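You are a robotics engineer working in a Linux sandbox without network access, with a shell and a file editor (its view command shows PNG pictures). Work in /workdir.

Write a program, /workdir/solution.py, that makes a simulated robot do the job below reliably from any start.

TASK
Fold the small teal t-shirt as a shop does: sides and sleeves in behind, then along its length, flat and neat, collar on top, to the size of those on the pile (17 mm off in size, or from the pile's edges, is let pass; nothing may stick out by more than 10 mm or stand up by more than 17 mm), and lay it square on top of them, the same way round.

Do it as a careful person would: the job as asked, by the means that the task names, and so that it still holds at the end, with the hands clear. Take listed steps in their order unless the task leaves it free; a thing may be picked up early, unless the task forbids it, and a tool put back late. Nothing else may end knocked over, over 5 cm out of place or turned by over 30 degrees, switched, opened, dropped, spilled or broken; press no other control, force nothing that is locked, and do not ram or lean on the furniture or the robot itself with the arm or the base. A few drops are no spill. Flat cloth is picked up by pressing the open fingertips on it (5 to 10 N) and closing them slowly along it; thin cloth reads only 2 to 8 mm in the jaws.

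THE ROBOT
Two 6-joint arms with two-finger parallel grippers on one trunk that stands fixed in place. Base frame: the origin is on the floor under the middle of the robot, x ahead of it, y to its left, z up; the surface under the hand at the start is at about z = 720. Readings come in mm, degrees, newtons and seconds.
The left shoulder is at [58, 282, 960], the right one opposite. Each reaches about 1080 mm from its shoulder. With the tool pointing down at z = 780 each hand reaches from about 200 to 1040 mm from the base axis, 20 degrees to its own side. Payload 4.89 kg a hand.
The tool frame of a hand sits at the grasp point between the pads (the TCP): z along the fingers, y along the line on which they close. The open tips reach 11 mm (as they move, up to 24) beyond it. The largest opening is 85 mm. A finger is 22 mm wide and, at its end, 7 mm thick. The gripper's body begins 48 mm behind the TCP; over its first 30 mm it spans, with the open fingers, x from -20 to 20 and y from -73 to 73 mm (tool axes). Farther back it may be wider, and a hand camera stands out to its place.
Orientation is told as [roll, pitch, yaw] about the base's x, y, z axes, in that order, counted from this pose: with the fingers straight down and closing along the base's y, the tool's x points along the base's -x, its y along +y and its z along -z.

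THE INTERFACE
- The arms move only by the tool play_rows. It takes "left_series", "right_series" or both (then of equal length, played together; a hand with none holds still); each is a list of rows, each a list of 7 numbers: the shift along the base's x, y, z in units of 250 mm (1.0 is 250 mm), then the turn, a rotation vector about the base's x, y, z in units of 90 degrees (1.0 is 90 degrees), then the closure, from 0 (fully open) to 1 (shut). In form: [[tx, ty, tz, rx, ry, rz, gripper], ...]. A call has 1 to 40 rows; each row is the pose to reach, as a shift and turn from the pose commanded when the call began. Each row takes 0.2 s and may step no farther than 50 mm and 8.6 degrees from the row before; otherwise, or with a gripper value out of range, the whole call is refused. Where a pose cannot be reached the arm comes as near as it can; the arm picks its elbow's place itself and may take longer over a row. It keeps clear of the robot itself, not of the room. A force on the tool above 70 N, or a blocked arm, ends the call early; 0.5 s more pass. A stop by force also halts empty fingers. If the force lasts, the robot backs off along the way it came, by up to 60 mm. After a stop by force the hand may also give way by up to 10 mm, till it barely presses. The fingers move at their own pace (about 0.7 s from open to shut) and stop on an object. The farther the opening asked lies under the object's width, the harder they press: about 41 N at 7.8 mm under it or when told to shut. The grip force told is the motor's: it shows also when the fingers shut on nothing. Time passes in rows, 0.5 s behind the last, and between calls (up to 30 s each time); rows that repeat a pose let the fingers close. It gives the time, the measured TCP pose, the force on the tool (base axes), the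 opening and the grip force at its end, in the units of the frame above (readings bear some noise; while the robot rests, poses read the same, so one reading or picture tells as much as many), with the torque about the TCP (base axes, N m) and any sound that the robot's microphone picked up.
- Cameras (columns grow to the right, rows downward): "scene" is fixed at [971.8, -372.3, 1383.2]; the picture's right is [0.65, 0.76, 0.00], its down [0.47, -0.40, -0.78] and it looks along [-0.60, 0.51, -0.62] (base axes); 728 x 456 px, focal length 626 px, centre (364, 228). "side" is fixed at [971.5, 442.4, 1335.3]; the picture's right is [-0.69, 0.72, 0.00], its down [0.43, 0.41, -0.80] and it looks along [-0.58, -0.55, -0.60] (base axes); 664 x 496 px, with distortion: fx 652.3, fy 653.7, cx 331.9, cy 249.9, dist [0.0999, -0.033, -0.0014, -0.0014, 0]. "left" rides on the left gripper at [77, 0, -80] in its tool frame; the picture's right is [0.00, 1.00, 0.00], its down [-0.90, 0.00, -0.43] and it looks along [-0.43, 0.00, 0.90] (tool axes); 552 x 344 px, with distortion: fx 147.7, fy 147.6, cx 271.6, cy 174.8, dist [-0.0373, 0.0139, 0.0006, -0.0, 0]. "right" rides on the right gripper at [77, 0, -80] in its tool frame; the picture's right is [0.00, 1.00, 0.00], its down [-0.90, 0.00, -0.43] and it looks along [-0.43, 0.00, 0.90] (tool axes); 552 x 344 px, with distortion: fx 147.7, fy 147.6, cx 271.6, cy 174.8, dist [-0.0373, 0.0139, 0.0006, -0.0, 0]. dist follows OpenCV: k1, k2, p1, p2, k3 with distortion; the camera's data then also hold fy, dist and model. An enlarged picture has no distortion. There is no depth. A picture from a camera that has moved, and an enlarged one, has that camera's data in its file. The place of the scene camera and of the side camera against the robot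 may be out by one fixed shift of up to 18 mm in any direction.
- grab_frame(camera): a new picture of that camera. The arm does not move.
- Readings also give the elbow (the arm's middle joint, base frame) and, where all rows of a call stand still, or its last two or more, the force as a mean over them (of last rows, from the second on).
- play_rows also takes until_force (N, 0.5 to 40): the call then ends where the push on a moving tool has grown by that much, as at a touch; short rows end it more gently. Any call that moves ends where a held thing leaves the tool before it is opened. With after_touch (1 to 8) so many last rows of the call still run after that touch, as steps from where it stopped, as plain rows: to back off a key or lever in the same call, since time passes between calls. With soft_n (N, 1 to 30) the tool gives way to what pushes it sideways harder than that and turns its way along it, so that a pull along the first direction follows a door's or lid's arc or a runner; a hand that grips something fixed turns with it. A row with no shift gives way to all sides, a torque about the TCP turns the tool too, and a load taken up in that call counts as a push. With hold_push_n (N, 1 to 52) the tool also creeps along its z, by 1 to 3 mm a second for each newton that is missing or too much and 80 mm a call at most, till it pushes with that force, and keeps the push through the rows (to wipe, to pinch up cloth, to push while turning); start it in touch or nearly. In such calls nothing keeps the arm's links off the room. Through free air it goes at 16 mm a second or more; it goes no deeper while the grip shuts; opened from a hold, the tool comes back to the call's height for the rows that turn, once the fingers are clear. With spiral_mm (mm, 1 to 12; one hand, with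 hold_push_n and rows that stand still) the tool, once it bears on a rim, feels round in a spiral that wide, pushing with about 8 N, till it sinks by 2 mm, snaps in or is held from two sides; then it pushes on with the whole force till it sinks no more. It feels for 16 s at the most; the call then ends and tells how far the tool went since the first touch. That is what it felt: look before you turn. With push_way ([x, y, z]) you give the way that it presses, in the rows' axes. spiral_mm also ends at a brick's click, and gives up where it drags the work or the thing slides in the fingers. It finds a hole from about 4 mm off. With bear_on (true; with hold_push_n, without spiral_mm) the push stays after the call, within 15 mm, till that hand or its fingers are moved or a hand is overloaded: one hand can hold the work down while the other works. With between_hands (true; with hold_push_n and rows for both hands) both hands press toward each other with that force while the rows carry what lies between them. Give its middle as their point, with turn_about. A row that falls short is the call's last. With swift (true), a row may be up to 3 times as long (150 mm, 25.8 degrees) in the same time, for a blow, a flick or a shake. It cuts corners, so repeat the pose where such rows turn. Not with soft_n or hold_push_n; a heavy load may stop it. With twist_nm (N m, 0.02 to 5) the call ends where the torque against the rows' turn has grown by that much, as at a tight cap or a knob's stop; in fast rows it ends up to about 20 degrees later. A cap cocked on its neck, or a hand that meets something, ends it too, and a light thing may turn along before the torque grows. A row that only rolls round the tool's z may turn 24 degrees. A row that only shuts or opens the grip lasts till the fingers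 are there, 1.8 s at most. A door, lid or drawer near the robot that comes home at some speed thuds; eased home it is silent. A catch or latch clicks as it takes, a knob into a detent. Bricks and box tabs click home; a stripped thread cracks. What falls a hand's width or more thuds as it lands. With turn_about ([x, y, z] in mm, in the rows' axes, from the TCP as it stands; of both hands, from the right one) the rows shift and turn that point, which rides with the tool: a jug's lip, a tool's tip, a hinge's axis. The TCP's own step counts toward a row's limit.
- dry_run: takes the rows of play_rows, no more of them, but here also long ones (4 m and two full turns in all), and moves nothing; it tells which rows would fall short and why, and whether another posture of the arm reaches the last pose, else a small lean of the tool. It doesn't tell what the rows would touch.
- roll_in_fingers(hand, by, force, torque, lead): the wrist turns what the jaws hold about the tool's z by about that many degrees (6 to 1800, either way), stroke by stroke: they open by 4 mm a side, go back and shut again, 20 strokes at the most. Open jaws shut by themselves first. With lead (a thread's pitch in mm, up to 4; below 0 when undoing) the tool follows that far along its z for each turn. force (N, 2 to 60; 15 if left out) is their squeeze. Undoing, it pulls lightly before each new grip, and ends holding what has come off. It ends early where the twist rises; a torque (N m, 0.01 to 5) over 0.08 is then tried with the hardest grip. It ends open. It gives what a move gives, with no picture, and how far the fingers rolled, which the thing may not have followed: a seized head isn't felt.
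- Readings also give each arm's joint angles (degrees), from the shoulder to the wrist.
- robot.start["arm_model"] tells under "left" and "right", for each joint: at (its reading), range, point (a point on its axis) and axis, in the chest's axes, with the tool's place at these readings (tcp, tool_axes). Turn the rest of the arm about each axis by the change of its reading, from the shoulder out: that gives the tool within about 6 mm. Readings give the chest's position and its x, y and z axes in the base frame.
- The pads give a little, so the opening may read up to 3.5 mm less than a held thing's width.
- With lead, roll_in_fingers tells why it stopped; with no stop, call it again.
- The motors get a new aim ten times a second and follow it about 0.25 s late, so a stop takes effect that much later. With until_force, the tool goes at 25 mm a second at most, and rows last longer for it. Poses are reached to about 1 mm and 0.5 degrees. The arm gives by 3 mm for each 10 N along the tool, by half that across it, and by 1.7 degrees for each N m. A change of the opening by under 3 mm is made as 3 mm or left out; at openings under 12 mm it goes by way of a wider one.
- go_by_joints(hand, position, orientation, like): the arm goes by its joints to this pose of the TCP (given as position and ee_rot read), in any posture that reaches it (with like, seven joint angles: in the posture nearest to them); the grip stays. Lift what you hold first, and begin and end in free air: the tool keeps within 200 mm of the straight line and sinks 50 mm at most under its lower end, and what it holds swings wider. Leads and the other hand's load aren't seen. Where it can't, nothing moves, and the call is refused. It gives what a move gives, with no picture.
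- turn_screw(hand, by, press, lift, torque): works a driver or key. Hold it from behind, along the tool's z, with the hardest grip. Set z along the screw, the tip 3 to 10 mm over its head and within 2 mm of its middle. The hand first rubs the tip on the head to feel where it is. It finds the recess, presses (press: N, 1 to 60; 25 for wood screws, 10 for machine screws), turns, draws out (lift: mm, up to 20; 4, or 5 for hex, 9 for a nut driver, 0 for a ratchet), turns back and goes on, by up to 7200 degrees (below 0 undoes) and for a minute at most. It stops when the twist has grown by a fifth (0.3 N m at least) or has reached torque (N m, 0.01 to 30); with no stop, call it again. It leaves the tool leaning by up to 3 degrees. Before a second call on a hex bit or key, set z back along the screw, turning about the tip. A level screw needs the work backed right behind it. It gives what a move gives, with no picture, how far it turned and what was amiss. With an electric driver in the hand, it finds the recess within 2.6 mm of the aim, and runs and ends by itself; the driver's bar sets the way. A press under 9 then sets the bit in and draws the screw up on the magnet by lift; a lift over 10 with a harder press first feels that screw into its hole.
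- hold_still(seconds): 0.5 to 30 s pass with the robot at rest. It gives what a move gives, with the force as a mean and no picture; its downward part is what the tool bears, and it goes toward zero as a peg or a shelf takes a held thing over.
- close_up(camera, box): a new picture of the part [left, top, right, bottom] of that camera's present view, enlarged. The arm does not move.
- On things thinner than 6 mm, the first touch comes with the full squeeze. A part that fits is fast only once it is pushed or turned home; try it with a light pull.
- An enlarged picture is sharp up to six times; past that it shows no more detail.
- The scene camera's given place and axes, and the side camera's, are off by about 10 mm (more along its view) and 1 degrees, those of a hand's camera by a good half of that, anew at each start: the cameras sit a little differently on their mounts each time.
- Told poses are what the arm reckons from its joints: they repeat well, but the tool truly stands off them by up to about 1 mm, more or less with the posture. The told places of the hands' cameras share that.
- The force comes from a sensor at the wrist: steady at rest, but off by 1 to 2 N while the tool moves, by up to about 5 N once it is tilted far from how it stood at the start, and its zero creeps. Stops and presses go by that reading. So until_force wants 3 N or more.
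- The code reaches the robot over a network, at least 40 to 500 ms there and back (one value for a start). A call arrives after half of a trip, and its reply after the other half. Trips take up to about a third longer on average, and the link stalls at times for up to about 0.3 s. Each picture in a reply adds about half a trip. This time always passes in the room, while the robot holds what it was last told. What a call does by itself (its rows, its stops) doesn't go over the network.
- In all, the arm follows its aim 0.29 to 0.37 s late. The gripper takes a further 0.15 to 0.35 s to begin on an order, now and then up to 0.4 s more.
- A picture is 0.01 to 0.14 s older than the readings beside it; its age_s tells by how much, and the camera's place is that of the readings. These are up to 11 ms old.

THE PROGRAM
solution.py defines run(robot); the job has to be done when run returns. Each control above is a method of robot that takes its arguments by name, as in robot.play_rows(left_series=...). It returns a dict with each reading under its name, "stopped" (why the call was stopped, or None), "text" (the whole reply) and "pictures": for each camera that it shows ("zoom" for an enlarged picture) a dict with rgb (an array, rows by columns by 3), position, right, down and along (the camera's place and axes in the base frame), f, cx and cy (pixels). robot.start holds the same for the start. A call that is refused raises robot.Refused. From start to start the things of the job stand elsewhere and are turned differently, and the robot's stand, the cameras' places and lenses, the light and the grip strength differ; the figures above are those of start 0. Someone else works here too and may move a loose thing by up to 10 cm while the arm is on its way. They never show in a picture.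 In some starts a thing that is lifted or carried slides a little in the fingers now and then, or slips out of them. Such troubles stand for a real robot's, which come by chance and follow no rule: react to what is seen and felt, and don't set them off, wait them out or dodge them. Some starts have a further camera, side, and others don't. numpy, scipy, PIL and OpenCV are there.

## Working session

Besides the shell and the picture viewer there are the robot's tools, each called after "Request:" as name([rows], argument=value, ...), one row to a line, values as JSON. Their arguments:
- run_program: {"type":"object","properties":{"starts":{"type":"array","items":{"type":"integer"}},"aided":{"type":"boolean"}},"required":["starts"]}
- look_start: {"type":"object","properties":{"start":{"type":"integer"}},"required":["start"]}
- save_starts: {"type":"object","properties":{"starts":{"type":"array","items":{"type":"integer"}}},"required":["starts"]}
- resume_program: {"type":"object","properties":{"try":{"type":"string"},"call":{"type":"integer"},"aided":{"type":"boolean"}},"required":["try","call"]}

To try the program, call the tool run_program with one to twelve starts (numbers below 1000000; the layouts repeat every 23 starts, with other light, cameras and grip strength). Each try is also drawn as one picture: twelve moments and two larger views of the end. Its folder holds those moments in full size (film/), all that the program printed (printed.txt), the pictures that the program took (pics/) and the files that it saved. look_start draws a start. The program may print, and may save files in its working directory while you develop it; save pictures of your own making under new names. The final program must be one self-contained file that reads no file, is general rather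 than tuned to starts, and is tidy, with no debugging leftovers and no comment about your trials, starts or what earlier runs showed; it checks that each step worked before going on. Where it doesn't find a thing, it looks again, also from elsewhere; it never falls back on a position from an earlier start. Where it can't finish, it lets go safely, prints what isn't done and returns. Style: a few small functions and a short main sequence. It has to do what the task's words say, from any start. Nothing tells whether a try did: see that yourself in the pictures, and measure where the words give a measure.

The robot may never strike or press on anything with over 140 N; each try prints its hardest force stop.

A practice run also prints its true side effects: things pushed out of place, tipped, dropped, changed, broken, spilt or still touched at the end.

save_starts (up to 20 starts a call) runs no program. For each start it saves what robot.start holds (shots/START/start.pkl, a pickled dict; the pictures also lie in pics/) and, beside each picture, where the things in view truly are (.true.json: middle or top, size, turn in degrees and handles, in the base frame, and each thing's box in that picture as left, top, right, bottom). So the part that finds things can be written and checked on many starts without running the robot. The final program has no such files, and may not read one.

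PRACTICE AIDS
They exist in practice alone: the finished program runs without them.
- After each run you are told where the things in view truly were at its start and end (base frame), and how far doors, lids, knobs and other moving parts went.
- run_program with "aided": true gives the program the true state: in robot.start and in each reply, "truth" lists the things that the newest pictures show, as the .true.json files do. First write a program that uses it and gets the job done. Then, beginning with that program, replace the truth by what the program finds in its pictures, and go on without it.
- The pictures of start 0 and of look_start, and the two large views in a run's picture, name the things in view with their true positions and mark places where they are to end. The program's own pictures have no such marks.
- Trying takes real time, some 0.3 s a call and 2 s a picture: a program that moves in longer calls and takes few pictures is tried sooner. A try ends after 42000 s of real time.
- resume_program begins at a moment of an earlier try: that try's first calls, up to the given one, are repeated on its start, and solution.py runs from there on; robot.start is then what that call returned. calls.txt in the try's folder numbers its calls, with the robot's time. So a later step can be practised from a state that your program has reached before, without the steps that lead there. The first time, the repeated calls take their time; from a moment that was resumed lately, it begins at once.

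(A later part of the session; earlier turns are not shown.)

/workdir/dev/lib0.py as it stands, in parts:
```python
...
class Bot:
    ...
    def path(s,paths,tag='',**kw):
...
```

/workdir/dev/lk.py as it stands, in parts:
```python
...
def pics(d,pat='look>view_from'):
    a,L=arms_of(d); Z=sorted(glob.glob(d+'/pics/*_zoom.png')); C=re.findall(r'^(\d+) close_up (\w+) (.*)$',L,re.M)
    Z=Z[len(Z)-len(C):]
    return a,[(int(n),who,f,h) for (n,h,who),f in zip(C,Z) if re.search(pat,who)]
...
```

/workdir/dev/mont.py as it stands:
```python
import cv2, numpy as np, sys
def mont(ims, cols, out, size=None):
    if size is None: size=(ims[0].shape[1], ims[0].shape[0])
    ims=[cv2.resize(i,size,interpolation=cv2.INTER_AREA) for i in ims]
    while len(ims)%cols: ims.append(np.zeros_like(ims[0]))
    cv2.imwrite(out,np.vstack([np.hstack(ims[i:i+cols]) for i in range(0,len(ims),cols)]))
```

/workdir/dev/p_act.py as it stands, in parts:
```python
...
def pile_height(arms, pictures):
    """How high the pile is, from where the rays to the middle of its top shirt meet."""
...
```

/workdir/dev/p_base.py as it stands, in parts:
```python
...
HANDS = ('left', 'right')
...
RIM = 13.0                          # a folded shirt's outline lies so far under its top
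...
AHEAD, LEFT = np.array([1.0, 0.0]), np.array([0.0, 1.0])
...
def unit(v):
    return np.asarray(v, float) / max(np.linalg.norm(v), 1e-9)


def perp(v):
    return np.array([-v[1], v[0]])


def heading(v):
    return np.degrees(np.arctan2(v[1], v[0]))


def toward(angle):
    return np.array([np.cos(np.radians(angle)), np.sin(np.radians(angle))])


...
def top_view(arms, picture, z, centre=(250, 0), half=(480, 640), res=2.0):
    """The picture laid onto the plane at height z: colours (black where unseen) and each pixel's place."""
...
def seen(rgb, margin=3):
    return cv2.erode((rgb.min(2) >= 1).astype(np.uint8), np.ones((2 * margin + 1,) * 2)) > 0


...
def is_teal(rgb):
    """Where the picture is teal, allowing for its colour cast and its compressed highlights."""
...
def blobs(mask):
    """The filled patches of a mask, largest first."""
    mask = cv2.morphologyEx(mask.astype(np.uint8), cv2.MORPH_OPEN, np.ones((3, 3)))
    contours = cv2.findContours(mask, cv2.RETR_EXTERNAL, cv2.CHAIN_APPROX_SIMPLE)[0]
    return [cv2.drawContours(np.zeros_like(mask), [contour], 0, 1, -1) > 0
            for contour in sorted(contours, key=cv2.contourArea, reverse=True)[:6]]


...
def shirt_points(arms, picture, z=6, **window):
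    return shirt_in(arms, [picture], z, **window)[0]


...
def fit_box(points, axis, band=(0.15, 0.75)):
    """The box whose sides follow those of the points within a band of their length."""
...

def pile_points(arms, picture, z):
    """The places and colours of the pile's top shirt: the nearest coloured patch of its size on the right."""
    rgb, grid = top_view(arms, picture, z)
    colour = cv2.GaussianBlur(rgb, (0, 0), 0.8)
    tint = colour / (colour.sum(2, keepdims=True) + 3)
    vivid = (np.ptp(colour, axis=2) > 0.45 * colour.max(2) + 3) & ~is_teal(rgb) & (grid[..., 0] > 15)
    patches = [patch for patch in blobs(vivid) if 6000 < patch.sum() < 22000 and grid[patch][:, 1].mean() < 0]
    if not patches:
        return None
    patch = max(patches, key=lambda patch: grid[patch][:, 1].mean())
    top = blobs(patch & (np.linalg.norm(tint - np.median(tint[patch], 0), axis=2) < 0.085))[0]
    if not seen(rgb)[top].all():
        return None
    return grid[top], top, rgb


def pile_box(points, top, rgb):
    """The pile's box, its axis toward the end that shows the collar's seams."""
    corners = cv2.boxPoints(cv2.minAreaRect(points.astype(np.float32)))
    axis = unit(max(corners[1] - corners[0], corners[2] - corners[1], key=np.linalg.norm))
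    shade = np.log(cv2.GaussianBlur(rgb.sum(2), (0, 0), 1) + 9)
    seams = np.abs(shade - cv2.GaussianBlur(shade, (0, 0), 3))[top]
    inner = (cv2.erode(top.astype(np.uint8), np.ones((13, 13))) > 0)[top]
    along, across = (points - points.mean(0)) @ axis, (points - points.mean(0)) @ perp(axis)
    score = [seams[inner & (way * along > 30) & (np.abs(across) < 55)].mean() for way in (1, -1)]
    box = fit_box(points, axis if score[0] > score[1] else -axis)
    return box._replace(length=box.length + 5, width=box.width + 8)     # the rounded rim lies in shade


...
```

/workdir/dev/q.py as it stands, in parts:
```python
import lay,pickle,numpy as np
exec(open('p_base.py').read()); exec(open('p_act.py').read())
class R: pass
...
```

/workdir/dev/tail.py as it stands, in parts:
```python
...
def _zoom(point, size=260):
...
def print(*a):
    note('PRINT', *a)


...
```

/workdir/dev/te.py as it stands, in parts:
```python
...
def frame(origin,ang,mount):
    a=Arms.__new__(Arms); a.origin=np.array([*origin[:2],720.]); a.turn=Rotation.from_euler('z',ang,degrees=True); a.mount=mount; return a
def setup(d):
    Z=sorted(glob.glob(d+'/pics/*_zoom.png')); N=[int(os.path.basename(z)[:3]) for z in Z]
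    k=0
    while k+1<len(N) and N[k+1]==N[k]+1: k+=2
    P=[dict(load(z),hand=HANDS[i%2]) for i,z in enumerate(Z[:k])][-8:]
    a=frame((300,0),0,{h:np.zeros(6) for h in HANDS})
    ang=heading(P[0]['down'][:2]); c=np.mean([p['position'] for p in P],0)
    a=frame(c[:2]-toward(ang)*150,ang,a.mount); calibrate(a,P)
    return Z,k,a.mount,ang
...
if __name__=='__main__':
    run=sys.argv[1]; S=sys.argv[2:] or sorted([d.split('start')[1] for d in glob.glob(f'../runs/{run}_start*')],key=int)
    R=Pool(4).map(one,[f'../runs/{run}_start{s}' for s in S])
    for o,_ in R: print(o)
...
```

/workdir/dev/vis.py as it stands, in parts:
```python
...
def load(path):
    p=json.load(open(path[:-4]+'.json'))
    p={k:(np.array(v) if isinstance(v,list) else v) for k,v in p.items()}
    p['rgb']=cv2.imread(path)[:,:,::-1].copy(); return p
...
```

View /workdir/dev/v.png

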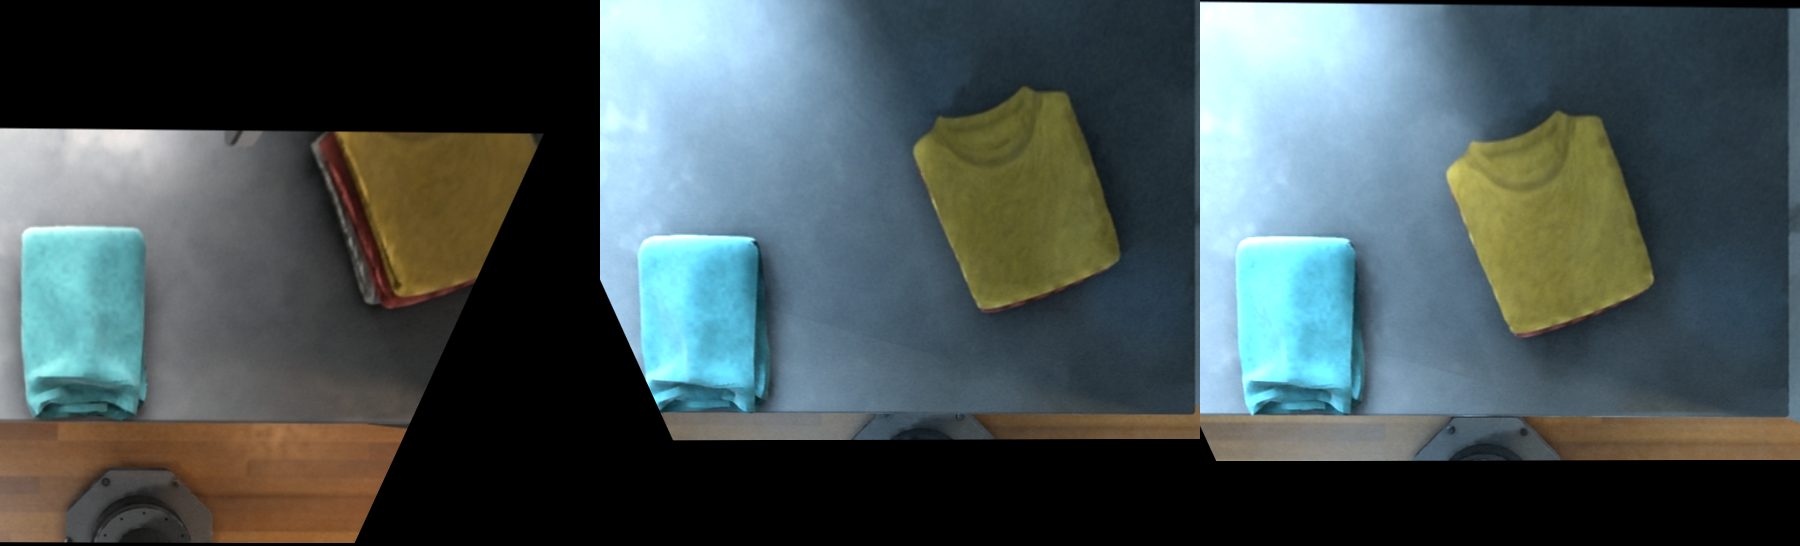

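View /workdir/runs/036_start315/film/10_270s.png

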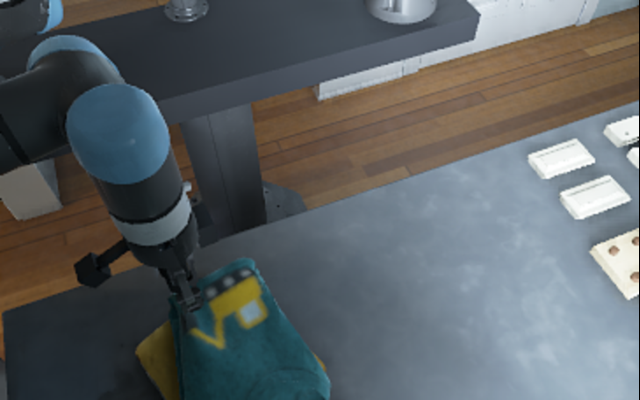

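```bash
cd /workdir/dev; cat > t8.py <<'E'
from te import *
d='../runs/036_start315'; Z,k,mount,ang=setup(d); ims=[]
for f in (Z[-3],Z[-2]):
    p=dict(load(f),hand='right'); c=p['position'][:2]
    a=frame(c-toward(ang)*330+perp(toward(ang))*150,ang,mount); pts,top,rgb=pile_points(a,p,62-RIM)
    b=pile_box(pts,top,rgb); print(b,len(pts),cv2.minAreaRect(pts.astype(np.float32)))
    colour = cv2.GaussianBlur(rgb, (0, 0), 0.8); sat=np.ptp(colour, axis=2)/(colour.max(2)+1)
    im=np.clip(rgb*2,0,255).astype(np.uint8); im[top&~(cv2.erode(top.astype(np.uint8),np.ones((3,3)))>0)]=255
    i,j=np.argwhere(top).mean(0).astype(int)
    ims+=[im[i-100:i+100,j-100:j+100][::-1,::-1,::-1].copy(),cv2.cvtColor((sat*255).astype(np.uint8)[i-100:i+100,j-100:j+100][::-1,::-1].copy(),cv2.COLOR_GRAY2BGR)]
    print(np.percentile(sat[top],(1,10,50,90)),np.median(rgb[top],0))
mont(ims,4,'v.png',(400,400))
E
python3 t8.py
```

```text
Box(centre=array([ 411.29251377, -202.08889304]), axis=array([0.93478435, 0.35521574]), length=np.float64(217.2030065954852), width=np.float64(175.71855820235197)) 8270 ((411.0583801269531, -201.1605682373047), (211.7098388671875, 173.77633666992188), 19.983104705810547)
[0.45425115 0.48049794 0.5139958  0.54730524] [75. 74. 36.]
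Box(centre=array([ 408.56808195, -179.52542642]), axis=array([0.99539147, 0.09589484]), length=np.float64(213.33368717639712), width=np.float64(154.22142303919622)) 7063 ((412.98651123046875, -192.58108520507812), (207.79119873046875, 171.8717803955078), 21.501432418823242)
[0.45461233 0.4790319  0.49824041 0.52542969] [97. 95. 48.]
```

View /workdir/dev/v.png

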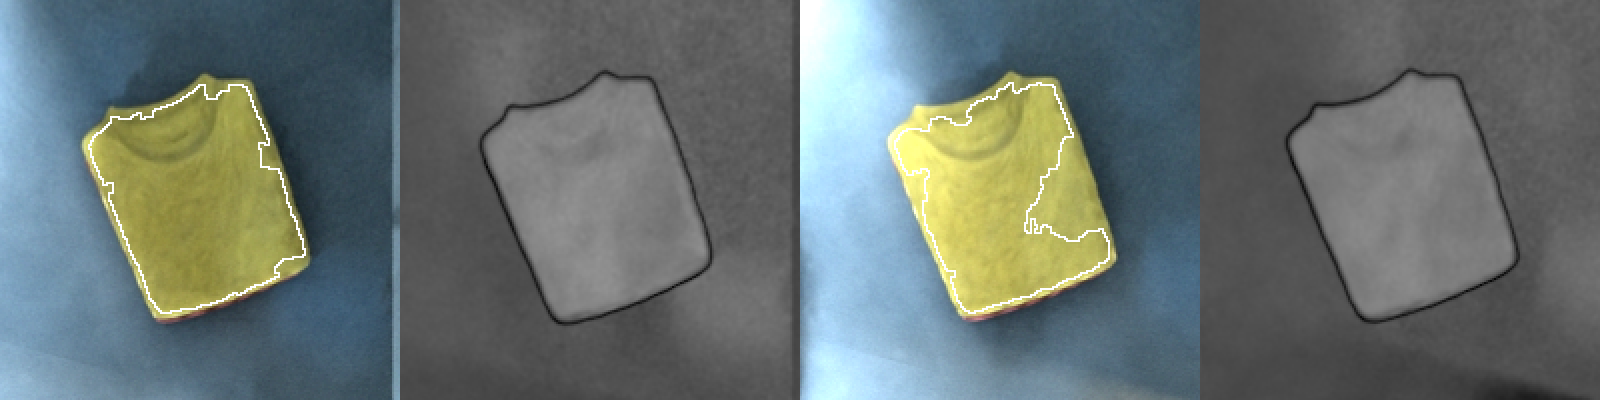

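```bash
cd /workdir/dev; cat > t9.py <<'E'
import sys,pickle
from lk import *
from multiprocessing import Pool
def new_points(arms, picture, z, thr=0.45):
    rgb, grid = top_view(arms, picture, z)
    colour = cv2.GaussianBlur(rgb, (0, 0), 0.8)
    grey = np.median(colour[seen(rgb) & (grid[..., 0] > 15)], 0)
    colour *= grey.mean() / grey
    tint = colour / (colour.sum(2, keepdims=True) + 3)
    vivid = (np.ptp(colour, axis=2) > thr * colour.max(2) + 3) & ~is_teal(rgb) & (grid[..., 0] > 15)
    patches = [patch for patch in blobs(vivid) if 6000 < patch.sum() < 22000 and grid[patch][:, 1].mean() < 0]
    if not patches:
        return None
    patch = max(patches, key=lambda patch: grid[patch][:, 1].mean())
    top = blobs(patch & (np.linalg.norm(tint - np.median(tint[patch], 0), axis=2) < 0.085))[0]
    if not seen(rgb)[top].all():
        return None
    return grid[top], top, rgb
def one(d):
    try:
        a,P=pics(d,'look_at_pile')
        P=[p for p in P if 'survey' not in p[1]][:1]
        if not P: return None
        p=dict(load(P[0][2]),hand='right'); out=[d]
        for f in (pile_points,new_points):
            r=f(a,p,49); out.append(None if r is None else (pile_box(*r),len(r[0]),np.median(r[2][r[1]],0)))
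        return out
    except Exception as e: return None
if __name__=='__main__':
    D=sorted(glob.glob('../runs/02*_start*')+glob.glob('../runs/03*_start*')+glob.glob('../runs/01[6-9]*_start*'))
    D=[d for d in D if os.path.exists(d+'/log.txt')]
    R=[r for r in Pool(2).map(one,D) if r]; pickle.dump(R,open('/tmp/piles.pkl','wb'))
    for k in (1,2):
        A=np.array([(r[k][0].length,r[k][0].width,r[k][1]) for r in R if r[k]]); print(len(A),len(R)); print(np.percentile(A,(0,2,10,50,90,98,100),axis=0).round(1).T)
    for r in R:
        if not(r[1] and r[2]) or abs(r[1][0].width-r[2][0].width)>4 or abs(heading(r[1][0].axis)-heading(r[2][0].axis))>1.2: print(r[0],*[x and (round(x[0].length),round(x[0].width),round(heading(x[0].axis),1),x[2]) for x in r[1:]])
E
time python3 t9.py
```

```text
68 68
[[ 224.2  225.   225.9  227.6  229.3  230.   230.5]
 [ 182.2  182.7  184.2  186.8  188.8  190.1  190.5]
 [9005.  9029.9 9101.8 9287.  9433.5 9525.4 9627. ]]
67 68
[[ 219.6  222.2  224.8  226.9  227.9  228.5  229.5]
 [ 176.9  180.   182.7  185.7  187.1  188.2  188.5]
 [8275.  8712.4 9001.4 9190.  9274.2 9351.8 9398. ]]
../runs/028_start225 (229, 188, np.float64(1.8), array([96., 74., 28.], dtype=float32)) (226, 182, np.float64(1.9), array([96., 74., 28.], dtype=float32))
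../runs/030_start1000 (228, 189, np.float64(-4.7), array([97., 77., 30.], dtype=float32)) (226, 183, np.float64(-4.4), array([97., 77., 30.], dtype=float32))
../runs/034_start1191 (228, 186, np.float64(1.8), array([99., 79., 34.], dtype=float32)) (220, 177, np.float64(4.5), array([99., 79., 34.], dtype=float32))
../runs/035_start1211 (228, 189, np.float64(37.3), array([150., 120.,  57.], dtype=float32)) (223, 180, np.float64(36.8), array([150., 121.,  57.], dtype=float32))
../runs/035_start1260 (226, 185, np.float64(4.1), array([126., 106.,  50.], dtype=float32)) None
real	0m9.927s
user	0m14.616s
sys	0m0.559s
```

```bash
cd /workdir/dev; cat > t9.py <<'E'
import sys,pickle
from lk import *
import te
from multiprocessing import Pool
def new_points(arms, picture, z, thr=0.33, tt=0.085):
    rgb, grid = top_view(arms, picture, z)
    colour = cv2.GaussianBlur(rgb, (0, 0), 0.8)
    grey = np.median(colour[seen(rgb) & (grid[..., 0] > 15)], 0)
    colour *= grey.mean() / grey
    tint = colour / (colour.sum(2, keepdims=True) + 3)
    vivid = (np.ptp(colour, axis=2) > thr * colour.max(2) + 3) & ~is_teal(rgb) & (grid[..., 0] > 15)
    patches = [patch for patch in blobs(vivid) if 6000 < patch.sum() < 22000 and grid[patch][:, 1].mean() < 0]
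    if not patches:
        return None
    patch = max(patches, key=lambda patch: grid[patch][:, 1].mean())
    top = blobs(patch & (np.linalg.norm(tint - np.median(tint[patch], 0), axis=2) < tt))[0]
    if not seen(rgb)[top].all():
        return None
    return grid[top], top, rgb
from functools import partial
FS=(pile_points,new_points,partial(new_points,thr=.28),partial(new_points,thr=.38))
def one(d):
    try:
        if os.path.exists(d+'/log.txt'):
            a,P=pics(d,'look_at_pile'); p=dict(load(P[-1][2]),hand='right')
            if 'survey' in P[-1][1]: a.origin=a.origin
        else:
            Z,k,mount,ang=te.setup(d); p=dict(load(Z[k+2]),hand='right'); c=p['position'][:2]
            a=te.frame(c-toward(ang)*330+perp(toward(ang))*150,ang,mount)
        out=[d]
        for f in FS:
            r=f(a,p,49); out.append(None if r is None else (pile_box(*r),len(r[0]),np.median(r[2][r[1]],0)))
        return out
    except Exception as e: return None
if __name__=='__main__':
    D=sorted(glob.glob('../runs/02*_start*')+glob.glob('../runs/03*_start*')+glob.glob('../runs/01[6-9]*_start*'))
    R=[r for r in Pool(2).map(one,D) if r]; pickle.dump(R,open('/tmp/piles.pkl','wb'))
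    for k in range(1,len(FS)+1):
        A=np.array([(r[k][0].length,r[k][0].width,r[k][1]) for r in R if r[k]]); print(len(A),len(R)); print(np.percentile(A,(0,2,10,50,90,98,100),axis=0).round(1).T)
    for r in R:
        if not all(r) or abs(r[1][0].width-r[2][0].width)>4 or abs(heading(r[1][0].axis)-heading(r[2][0].axis))>1.2: print(r[0],*[x and (round(x[0].length),round(x[0].width),round(float(heading(x[0].axis)),1)) for x in r[1:]])
E
time python3 t9.py
```

```text
81 82
[[ 220.7  223.7  225.4  227.3  229.6  230.2  230.8]
 [ 157.5  182.3  184.2  186.9  188.9  190.2  190.5]
 [7445.  8850.2 9070.  9267.  9440.  9505.2 9540. ]]
81 82
[[ 224.4  226.1  227.1  228.5  229.8  230.5  231.3]
 [ 180.4  183.5  186.7  188.5  189.9  190.7  190.9]
 [8924.  9076.2 9291.  9407.  9490.  9533.4 9601. ]]
80 82
[[ 224.6  226.2  227.2  228.7  229.8  230.5  231.3]
 [ 184.3  186.2  187.2  188.5  189.9  190.7  190.9]
 [9026.  9251.6 9315.4 9420.5 9496.4 9534.7 9601. ]]
81 82
[[ 222.4  224.7  226.3  228.1  229.3  230.1  230.6]
 [ 176.9  182.3  186.1  188.1  189.4  190.3  190.5]
 [8436.  8918.6 9229.  9344.  9458.  9519.8 9560. ]]
../runs/030_start998 (225, 185, 11.6) (227, 190, 11.5) (227, 190, 11.5) (227, 188, 11.3)
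../runs/032_start1022 (224, 182, 9.5) (229, 189, 9.3) (229, 189, 9.3) (229, 188, 9.5)
../runs/034_start1176 (227, 185, -4.2) (229, 191, -4.3) (229, 191, -4.3) (229, 189, -4.3)
../runs/034_start1191 (229, 186, 2.4) (226, 180, 2.4) None (224, 177, 5.1)
../runs/036_start313 (224, 183, 10.4) (228, 189, 10.3) (228, 189, 10.3) (227, 188, 10.4)
../runs/036_start315 (221, 158, 9.7) (229, 189, 20.8) (229, 189, 20.9) (229, 189, 20.8)
../runs/036_start316 (226, 184, -27.2) (229, 189, -27.5) (229, 189, -27.5) (229, 189, -27.5)
../runs/036_start319 None None None None
../runs/036_start321 (225, 183, 13.1) (227, 189, 13.0) (227, 189, 13.0) (227, 187, 13.0)
../runs/036_start322 (225, 183, -6.3) (228, 188, -6.2) (228, 188, -6.2) (228, 188, -6.2)
real	0m42.277s
user	0m56.338s
sys	0m0.914s
```

```bash
cd /workdir/dev; python3 - <<'E'
import re
s=open('t9.py').read()
s=s.replace("top = blobs(patch & (np.linalg.norm(tint - np.median(tint[patch], 0), axis=2) < tt))[0]","""own = np.median(tint[patch], 0)
    alike = np.linalg.norm(tint - own, axis=2) < tt * np.linalg.norm(own - 1 / 3)
    top = max(blobs(alike), key=lambda blob: (blob & patch).sum())""")
s=s.replace("thr=0.33, tt=0.085","thr=0.38, tt=0.4").replace("partial(new_points,thr=.28),partial(new_points,thr=.38)","partial(new_points,tt=.35),partial(new_points,tt=.45)")
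open('t9.py','w').write(s)
E
python3 t9.py; cat > t8.py <<'E'
from t9 import *
ims=[]
for d in ('../runs/034_start1191','../runs/035_start1260'):
    a,P=pics(d,'look_at_pile'); 
    for q in P[-2:]:
        rgb,g=top_view(a,dict(load(q[2]),hand='right'),49); ims.append(np.clip(rgb*1.3,0,255).astype(np.uint8)[::-1,::-1,::-1].copy())
mont(ims,4,'v.png',(480,360))
E
python3 t8.py
```

```text
81 82
[[ 220.7  223.7  225.4  227.3  229.6  230.2  230.8]
 [ 157.5  182.3  184.2  186.9  188.9  190.2  190.5]
 [7445.  8850.2 9070.  9267.  9440.  9505.2 9540. ]]
81 82
[[ 224.2  225.4  226.6  228.2  229.4  230.1  230.7]
 [ 184.3  184.3  186.5  188.5  189.6  190.3  190.5]
 [8974.  9151.2 9252.  9373.  9451.  9549.2 9561. ]]
81 82
[[ 224.1  225.1  226.   227.4  228.8  229.3  229.9]
 [ 184.2  184.3  186.1  187.3  188.5  189.2  189.9]
 [8926.  9091.  9165.  9293.  9369.  9464.4 9471. ]]
81 82
[[ 224.4  226.7  227.7  229.1  230.3  231.   231.6]
 [ 184.3  186.2  187.9  189.1  190.4  190.8  191.2]
 [9027.  9217.8 9328.  9456.  9533.  9616.2 9633. ]]
../runs/028_start119 (226, 183, -5.2) (228, 187, -5.5) (227, 185, -5.4) (228, 187, -5.4)
../runs/030_start998 (225, 185, 11.6) (227, 190, 11.7) (227, 188, 11.7) (228, 190, 11.4)
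../runs/032_start1022 (224, 182, 9.5) (229, 189, 9.4) (227, 187, 9.1) (229, 189, 9.2)
../runs/034_start1176 (227, 185, -4.2) (229, 189, -4.1) (228, 187, -4.0) (230, 191, -4.3)
../runs/036_start313 (224, 183, 10.4) (227, 188, 10.5) (227, 187, 10.5) (228, 189, 10.4)
../runs/036_start315 (221, 158, 9.7) (229, 189, 20.9) (228, 188, 20.8) (229, 190, 20.8)
../runs/036_start316 (226, 184, -27.2) (229, 189, -27.5) (228, 187, -27.4) (230, 190, -27.5)
../runs/036_start319 None None None None
../runs/036_start321 (225, 183, 13.1) (227, 189, 13.1) (227, 187, 13.2) (228, 189, 13.0)
../runs/036_start322 (225, 183, -6.3) (229, 188, -6.2) (228, 188, -6.3) (229, 188, -6.3)
```

View /workdir/dev/v.png

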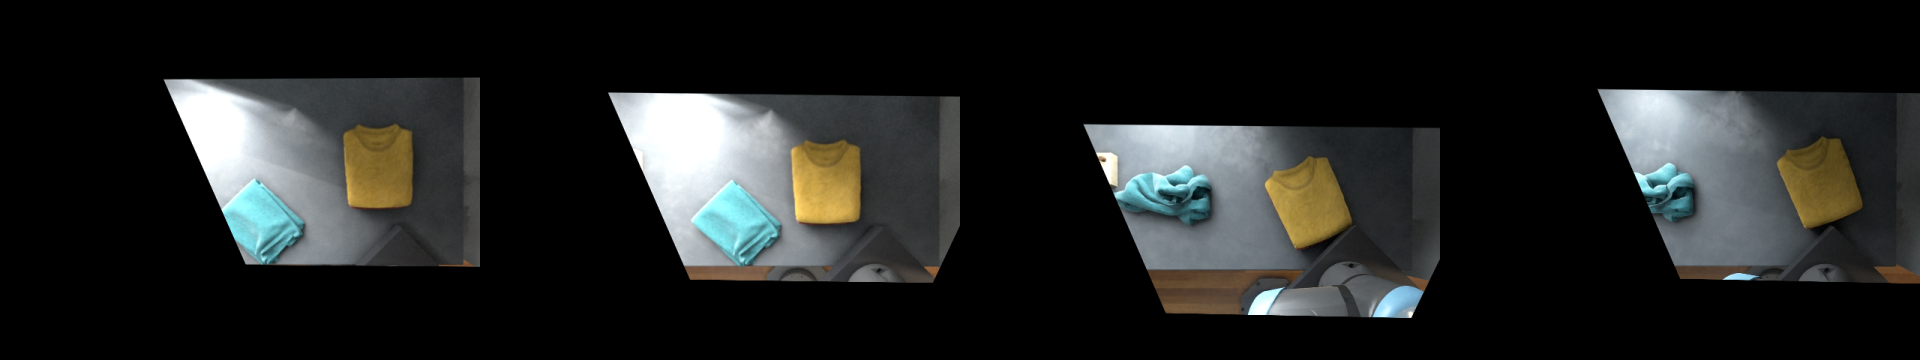

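```bash
cd /workdir/dev; python3 - <<'E'
s=open('p_base.py').read()
old=s[s.index("def pile_points("):s.index("def pile_box(")]
new='''def pile_points(arms, picture, z):
    """The places and colours of the pile's top shirt: the nearest coloured patch of its size on the right."""
    rgb, grid = top_view(arms, picture, z)
    table = seen(rgb) & (grid[..., 0] > 15)
    if not table.any():
        return None
    grey = np.median(rgb[table], 0)
    colour = cv2.GaussianBlur(rgb, (0, 0), 0.8) * grey.mean() / grey
    vivid = (np.ptp(colour, axis=2) > 0.38 * colour.max(2) + 3) & ~is_teal(rgb) & table
    patches = [patch for patch in blobs(vivid) if 6000 < patch.sum() < 22000 and grid[patch][:, 1].mean() < 0]
    if not patches:
        return None
    patch = max(patches, key=lambda patch: grid[patch][:, 1].mean())
    tint = colour / (colour.sum(2, keepdims=True) + 3) - 1 / 3
    own = np.median(tint[patch], 0)
    alike = np.linalg.norm(tint - own, axis=2) < 0.42 * np.linalg.norm(own)
    top = max(blobs(alike & (grid[..., 0] > 15)), key=lambda blob: (blob & patch).sum(), default=patch)
    return (grid[top], top, rgb) if seen(rgb)[top].all() else None


'''
open('p_base.py','w').write(s.replace(old,new))
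E
cat > t10.py <<'E'
import sys,pickle
from lk import *
import te, p_base, p_base_036
from multiprocessing import Pool
exec(open('p_act.py').read())
def one(d):
    try:
        a,P=pics(d,'survey|look_around'); L=open(d+'/log.txt').read()
        Q=[dict(load(p[2]),hand=p[3]) for p in P if 'first_look' not in p[1]][:10]
        out=[d]
        for m in (p_base_036,p_base):
            globals()['pile_points']=m.pile_points
            out+=[round(pile_height(a,Q),1),sum(m.pile_points(a,q,50) is not None for q in Q)]
        return out
    except Exception as e: return None
if __name__=='__main__':
    D=sorted(glob.glob('../runs/02*_start*')+glob.glob('../runs/03*_start*'))
    R=[r for r in Pool(2).map(one,D) if r]
    A=np.array([r[1:] for r in R]); print(len(A)); print(np.percentile(A,(0,2,10,50,90,98,100),axis=0).round(1).T)
E
time python3 t10.py
cat > tk.py <<'E'
from te import *
def one(d):
    s=d.split('start')[1]; Z=sorted(glob.glob(d+'/pics/*_zoom.png')); mount={h:np.zeros(6) for h in HANDS}
    k=max(i for i,z in enumerate(Z) if 1095<load(z)['position'][2]<1150 and i>14)
    p=dict(load(Z[k]),hand='left'); ang=heading(p['down'][:2]); a=frame(p['position'][:2],ang,mount)
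    pts=shirt_points(a,p,14,centre=(70,0),half=(300,300)); box=fit_box(pts,AHEAD,(.5,.9))
    if abs(box.axis[1])>.3 or box.length>280:
        c=cv2.boxPoints(cv2.minAreaRect(pts.astype(np.float32))); ax=unit(max(c[1]-c[0],c[2]-c[1],key=np.linalg.norm)); box=fit_box(pts,ax*np.sign(ax[0]),(.5,.9))
    b=frame(a.origin[:2]+a.turn.apply([*box.centre,0])[:2],ang+heading(box.axis),mount); ims=[]
    j=max(i for i in range(k) if load(Z[i])['position'][2]>1150)
    for q,c,h,r in((dict(load(Z[j]),hand='left'),(105,0),(250,125),1.),(p,(0,0),(150,125),.8)):
        rgb,_=top_view(b,q,14,c,h,r); g=rgb[is_teal(rgb)]
        im=np.clip((rgb*170/np.percentile(g[:,1],70)-40)*1.3,0,255).astype(np.uint8)[::-1,::-1,::-1].copy(); cv2.putText(im,f's{s}',(2,14),0,.5,(0,255,255)); ims.append(im)
    return ims
if __name__=='__main__':
    run=sys.argv[1]; S=sys.argv[2:] or sorted([d.split('start')[1] for d in glob.glob(f'../runs/{run}_start*')],key=int)
    R=Pool(2).map(one,[f'../runs/{run}_start{s}' for s in S])
    mont([r[1] for r in R],6,'v.png',(312,375)); mont([r[0] for r in R],6,'v1.png',(250,500))
E
python3 tk.py 036
```

```text
70
[[57.9 59.  60.3 62.7 66.2 67.  67.1]
 [ 2.   3.   4.   5.   6.   6.   6. ]
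 [59.8 60.2 61.5 64.  66.1 67.3 67.4]
 [ 2.   3.   4.   5.   6.   6.   6. ]]
real	2m22.967s
user	3m50.943s
sys	0m5.952s
```

View /workdir/dev/v.png

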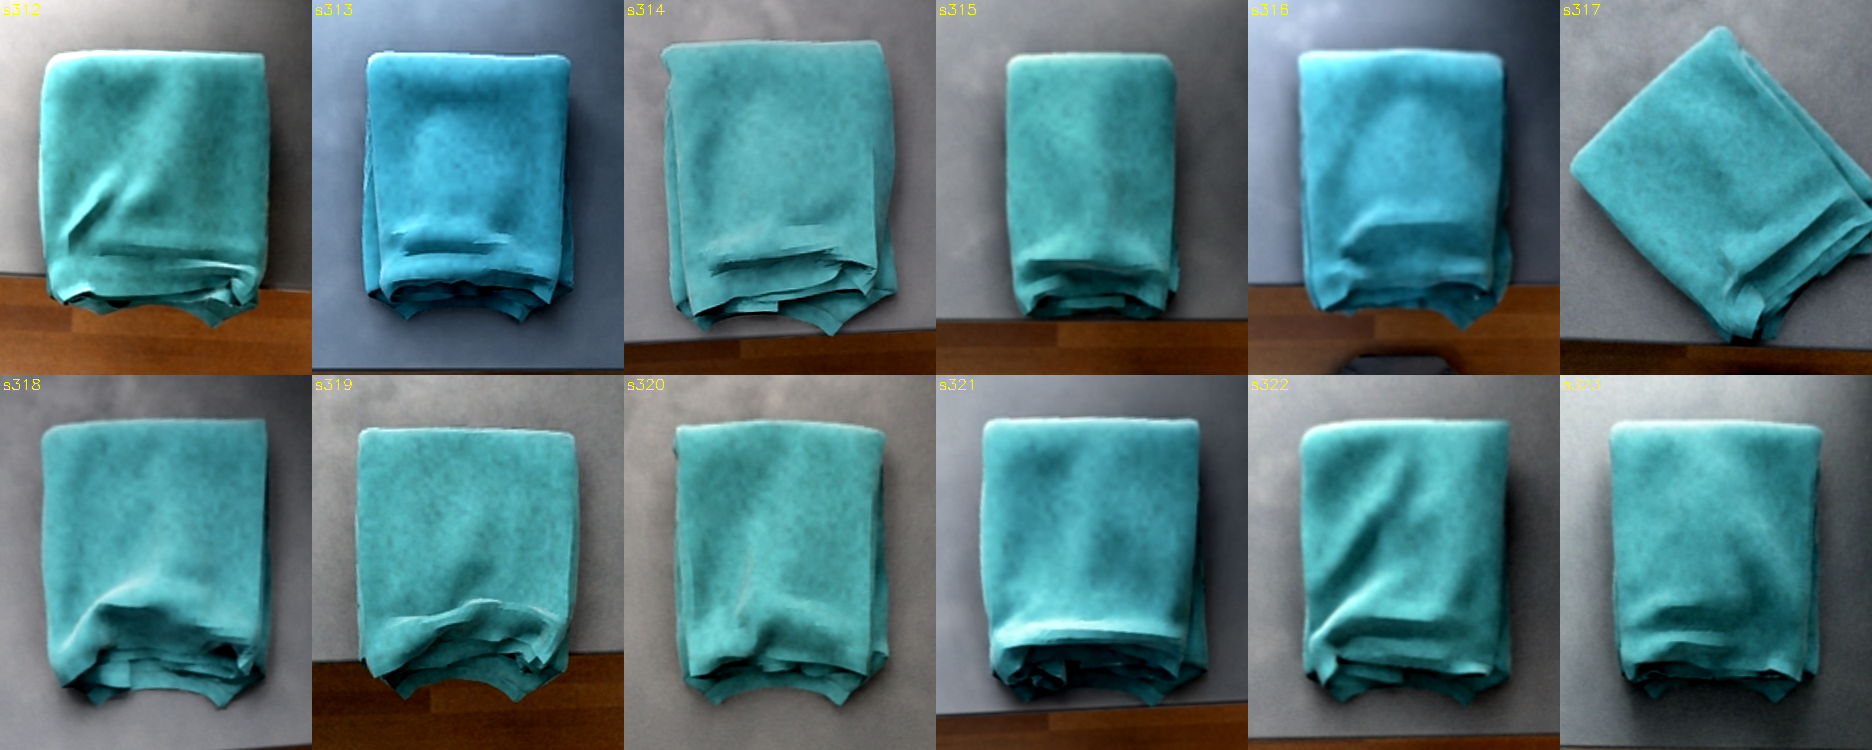

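View /workdir/dev/v1.png

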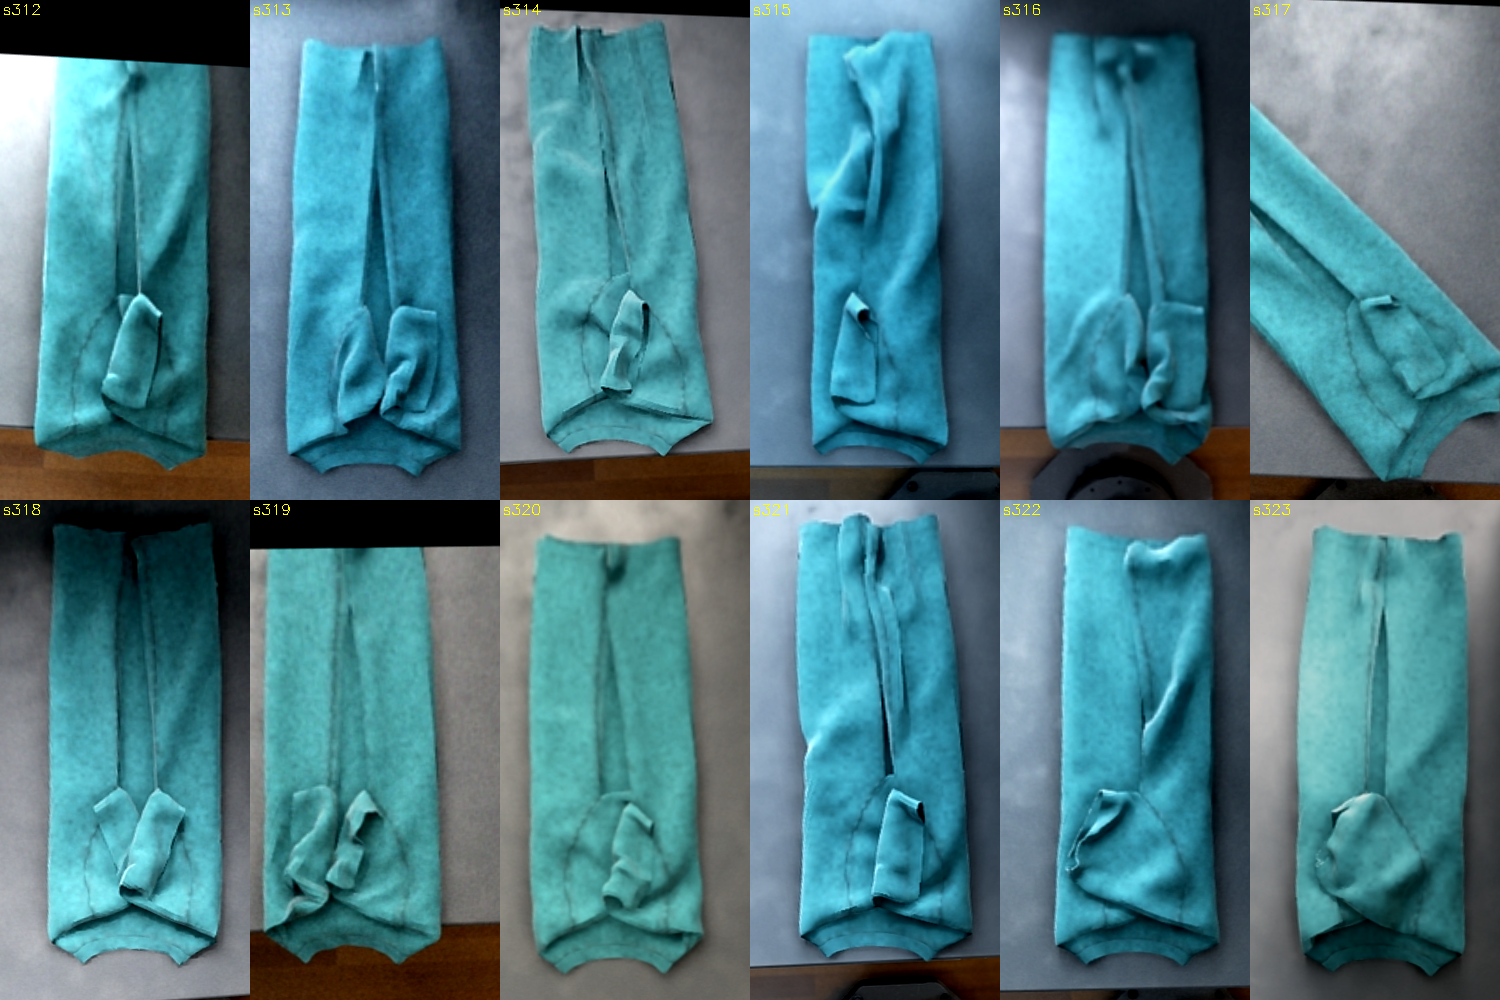

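```bash
cd /workdir; cat dev/hc5.py dev/hs.py; ls -d runs/*/pics | cut -d_ -f1 | uniq -c; df -h . | tail -1
```

```text
import re,glob,sys,numpy as np
perp=lambda v:np.array([-v[1],v[0]])
for d in sorted(sum([glob.glob(f'../runs/{r}_start*') for r in sys.argv[1:]],[])):
    try: L=open(d+'/log.txt').read()
    except: continue
    m=re.findall(r'= body Box\(centre=array\((.*?)\), axis=array\((.*?)\), length',L)
    if not m or 'lift_packet' not in L or int(d.split('start')[1])%23 in(10,18): continue
    c,ax=[np.array(eval(x)) for x in m[-1]]; ax=-ax
    T=L[L.rindex(' left ',0,L.rindex('= bounds')) if 0 else [k.start() for k in re.finditer('= body',L)][-2]:].split('\n')
    out=[];last=None
    for i,l in enumerate(T):
        k=re.match(r'\d+ \[.*?\] (\S+) ([lr])\[',l)
        if k: last=k[1],k[2]
        t=re.match(r'      T (\[\[.*?\]\]) neck',l)
        if t and last and re.search(r'(fold_edge>turn_over|let_go|fold_length>pinch|fold_length>turn_over|lift_packet|stack>stack)$',last[0]):
            q=np.array(eval(t[1]),float); y=((q[:2,:2]-c)@perp(ax)).round().astype(int)
            if last[0].endswith('stack'): break
            out.append('%s%s %3d %3d'%(last[1],{'over':'T','t_go':'G','inch':'P','cket':'H'}[last[0][-4:]],*y))
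    print('%-14s'%d[8:],'|'.join(out))
import re,glob,sys,numpy as np
from fin import packet_of
perp=lambda v:np.array([-v[1],v[0]])
for d in sorted(sum([glob.glob(f'../runs/{r}_start*') for r in sys.argv[1:]],[])):
    try: L=open(d+'/log.txt').read()
    except: continue
    m=packet_of(L)
    if not m: continue
    c,ax,ln,w,pc,pax,pl,pw,h=m
    T=L[L.rindex('= packet'):].split('\n')
    def tr(i):
        for l in T[i+1:i+3]:
            k=re.match(r'      T (\[\[.*?\]\]) neck (\[.*?\])',l)
            if k: return np.array(eval(k[1])+[eval(k[2])],float)
    def hands(l): return [(np.array(k[1].split(),float),float(k[2])) for k in re.finditer(r' [lr]\[(.*?)\] F\[.*?\] w([\d.]+)',l)]
    ip=[i for i,l in enumerate(T) if re.search(r'>pinch l\[',l)]; il=[i for i,l in enumerate(T) if re.search(r'>lift_packet l\[',l)]; iS=[i for i,l in enumerate(T) if re.search(r'stack>stack l\[',l)]
    if not(ip and il and iS) or tr(ip[-1]) is None: continue
    H=hands(T[ip[-1]]); H2=hands(T[il[-1]]); H3=hands(T[iS[0]])
    if len(H)<2: continue
    q0,q1,q2=tr(ip[-1]),tr(il[-1]),tr(iS[0])
    if q1 is None or q2 is None: continue
    f=lambda q,c,a:((q[:,:2]-c)@perp(a)).round().astype(int)
    a0,a1,a2=f(q0,c,ax),f(q1,c,ax),f(q2,pc,pax)
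    push=re.findall(r"touch_down \{'left': ([\d.]+), 'right': ([\d.]+)",'\n'.join(T))
    print('%-14s L%-2d W%3d'%(d[8:],int(d.split('start')[1])%23,w),'acr %3d %3d'%tuple((x[0][:2]-c)@perp(ax) for x in H),'sl %3d %3d'%tuple(x[0][4:6]@perp(ax) for x in H),'F %4.1f %4.1f'%tuple(map(float,push[0])),'w %.1f %.1f'%tuple(x[1] for x in H2),'-> %.1f %.1f'%tuple(x[1] for x in H3),'| hemL %4d %4d %4d | hemR %4d %4d %4d | shL %3d %3d %3d | shR %3d %3d %3d | neck %3d %3d %3d'%tuple(x for k in range(5) for x in (a0[k],a1[k],a2[k])))
      1 runs/008
     12 runs/028
     12 runs/030
     12 runs/032
     12 runs/033
     12 runs/034
     10 runs/035
     12 runs/036
/dev/vda        252G  3.5G   78G   5% /
```

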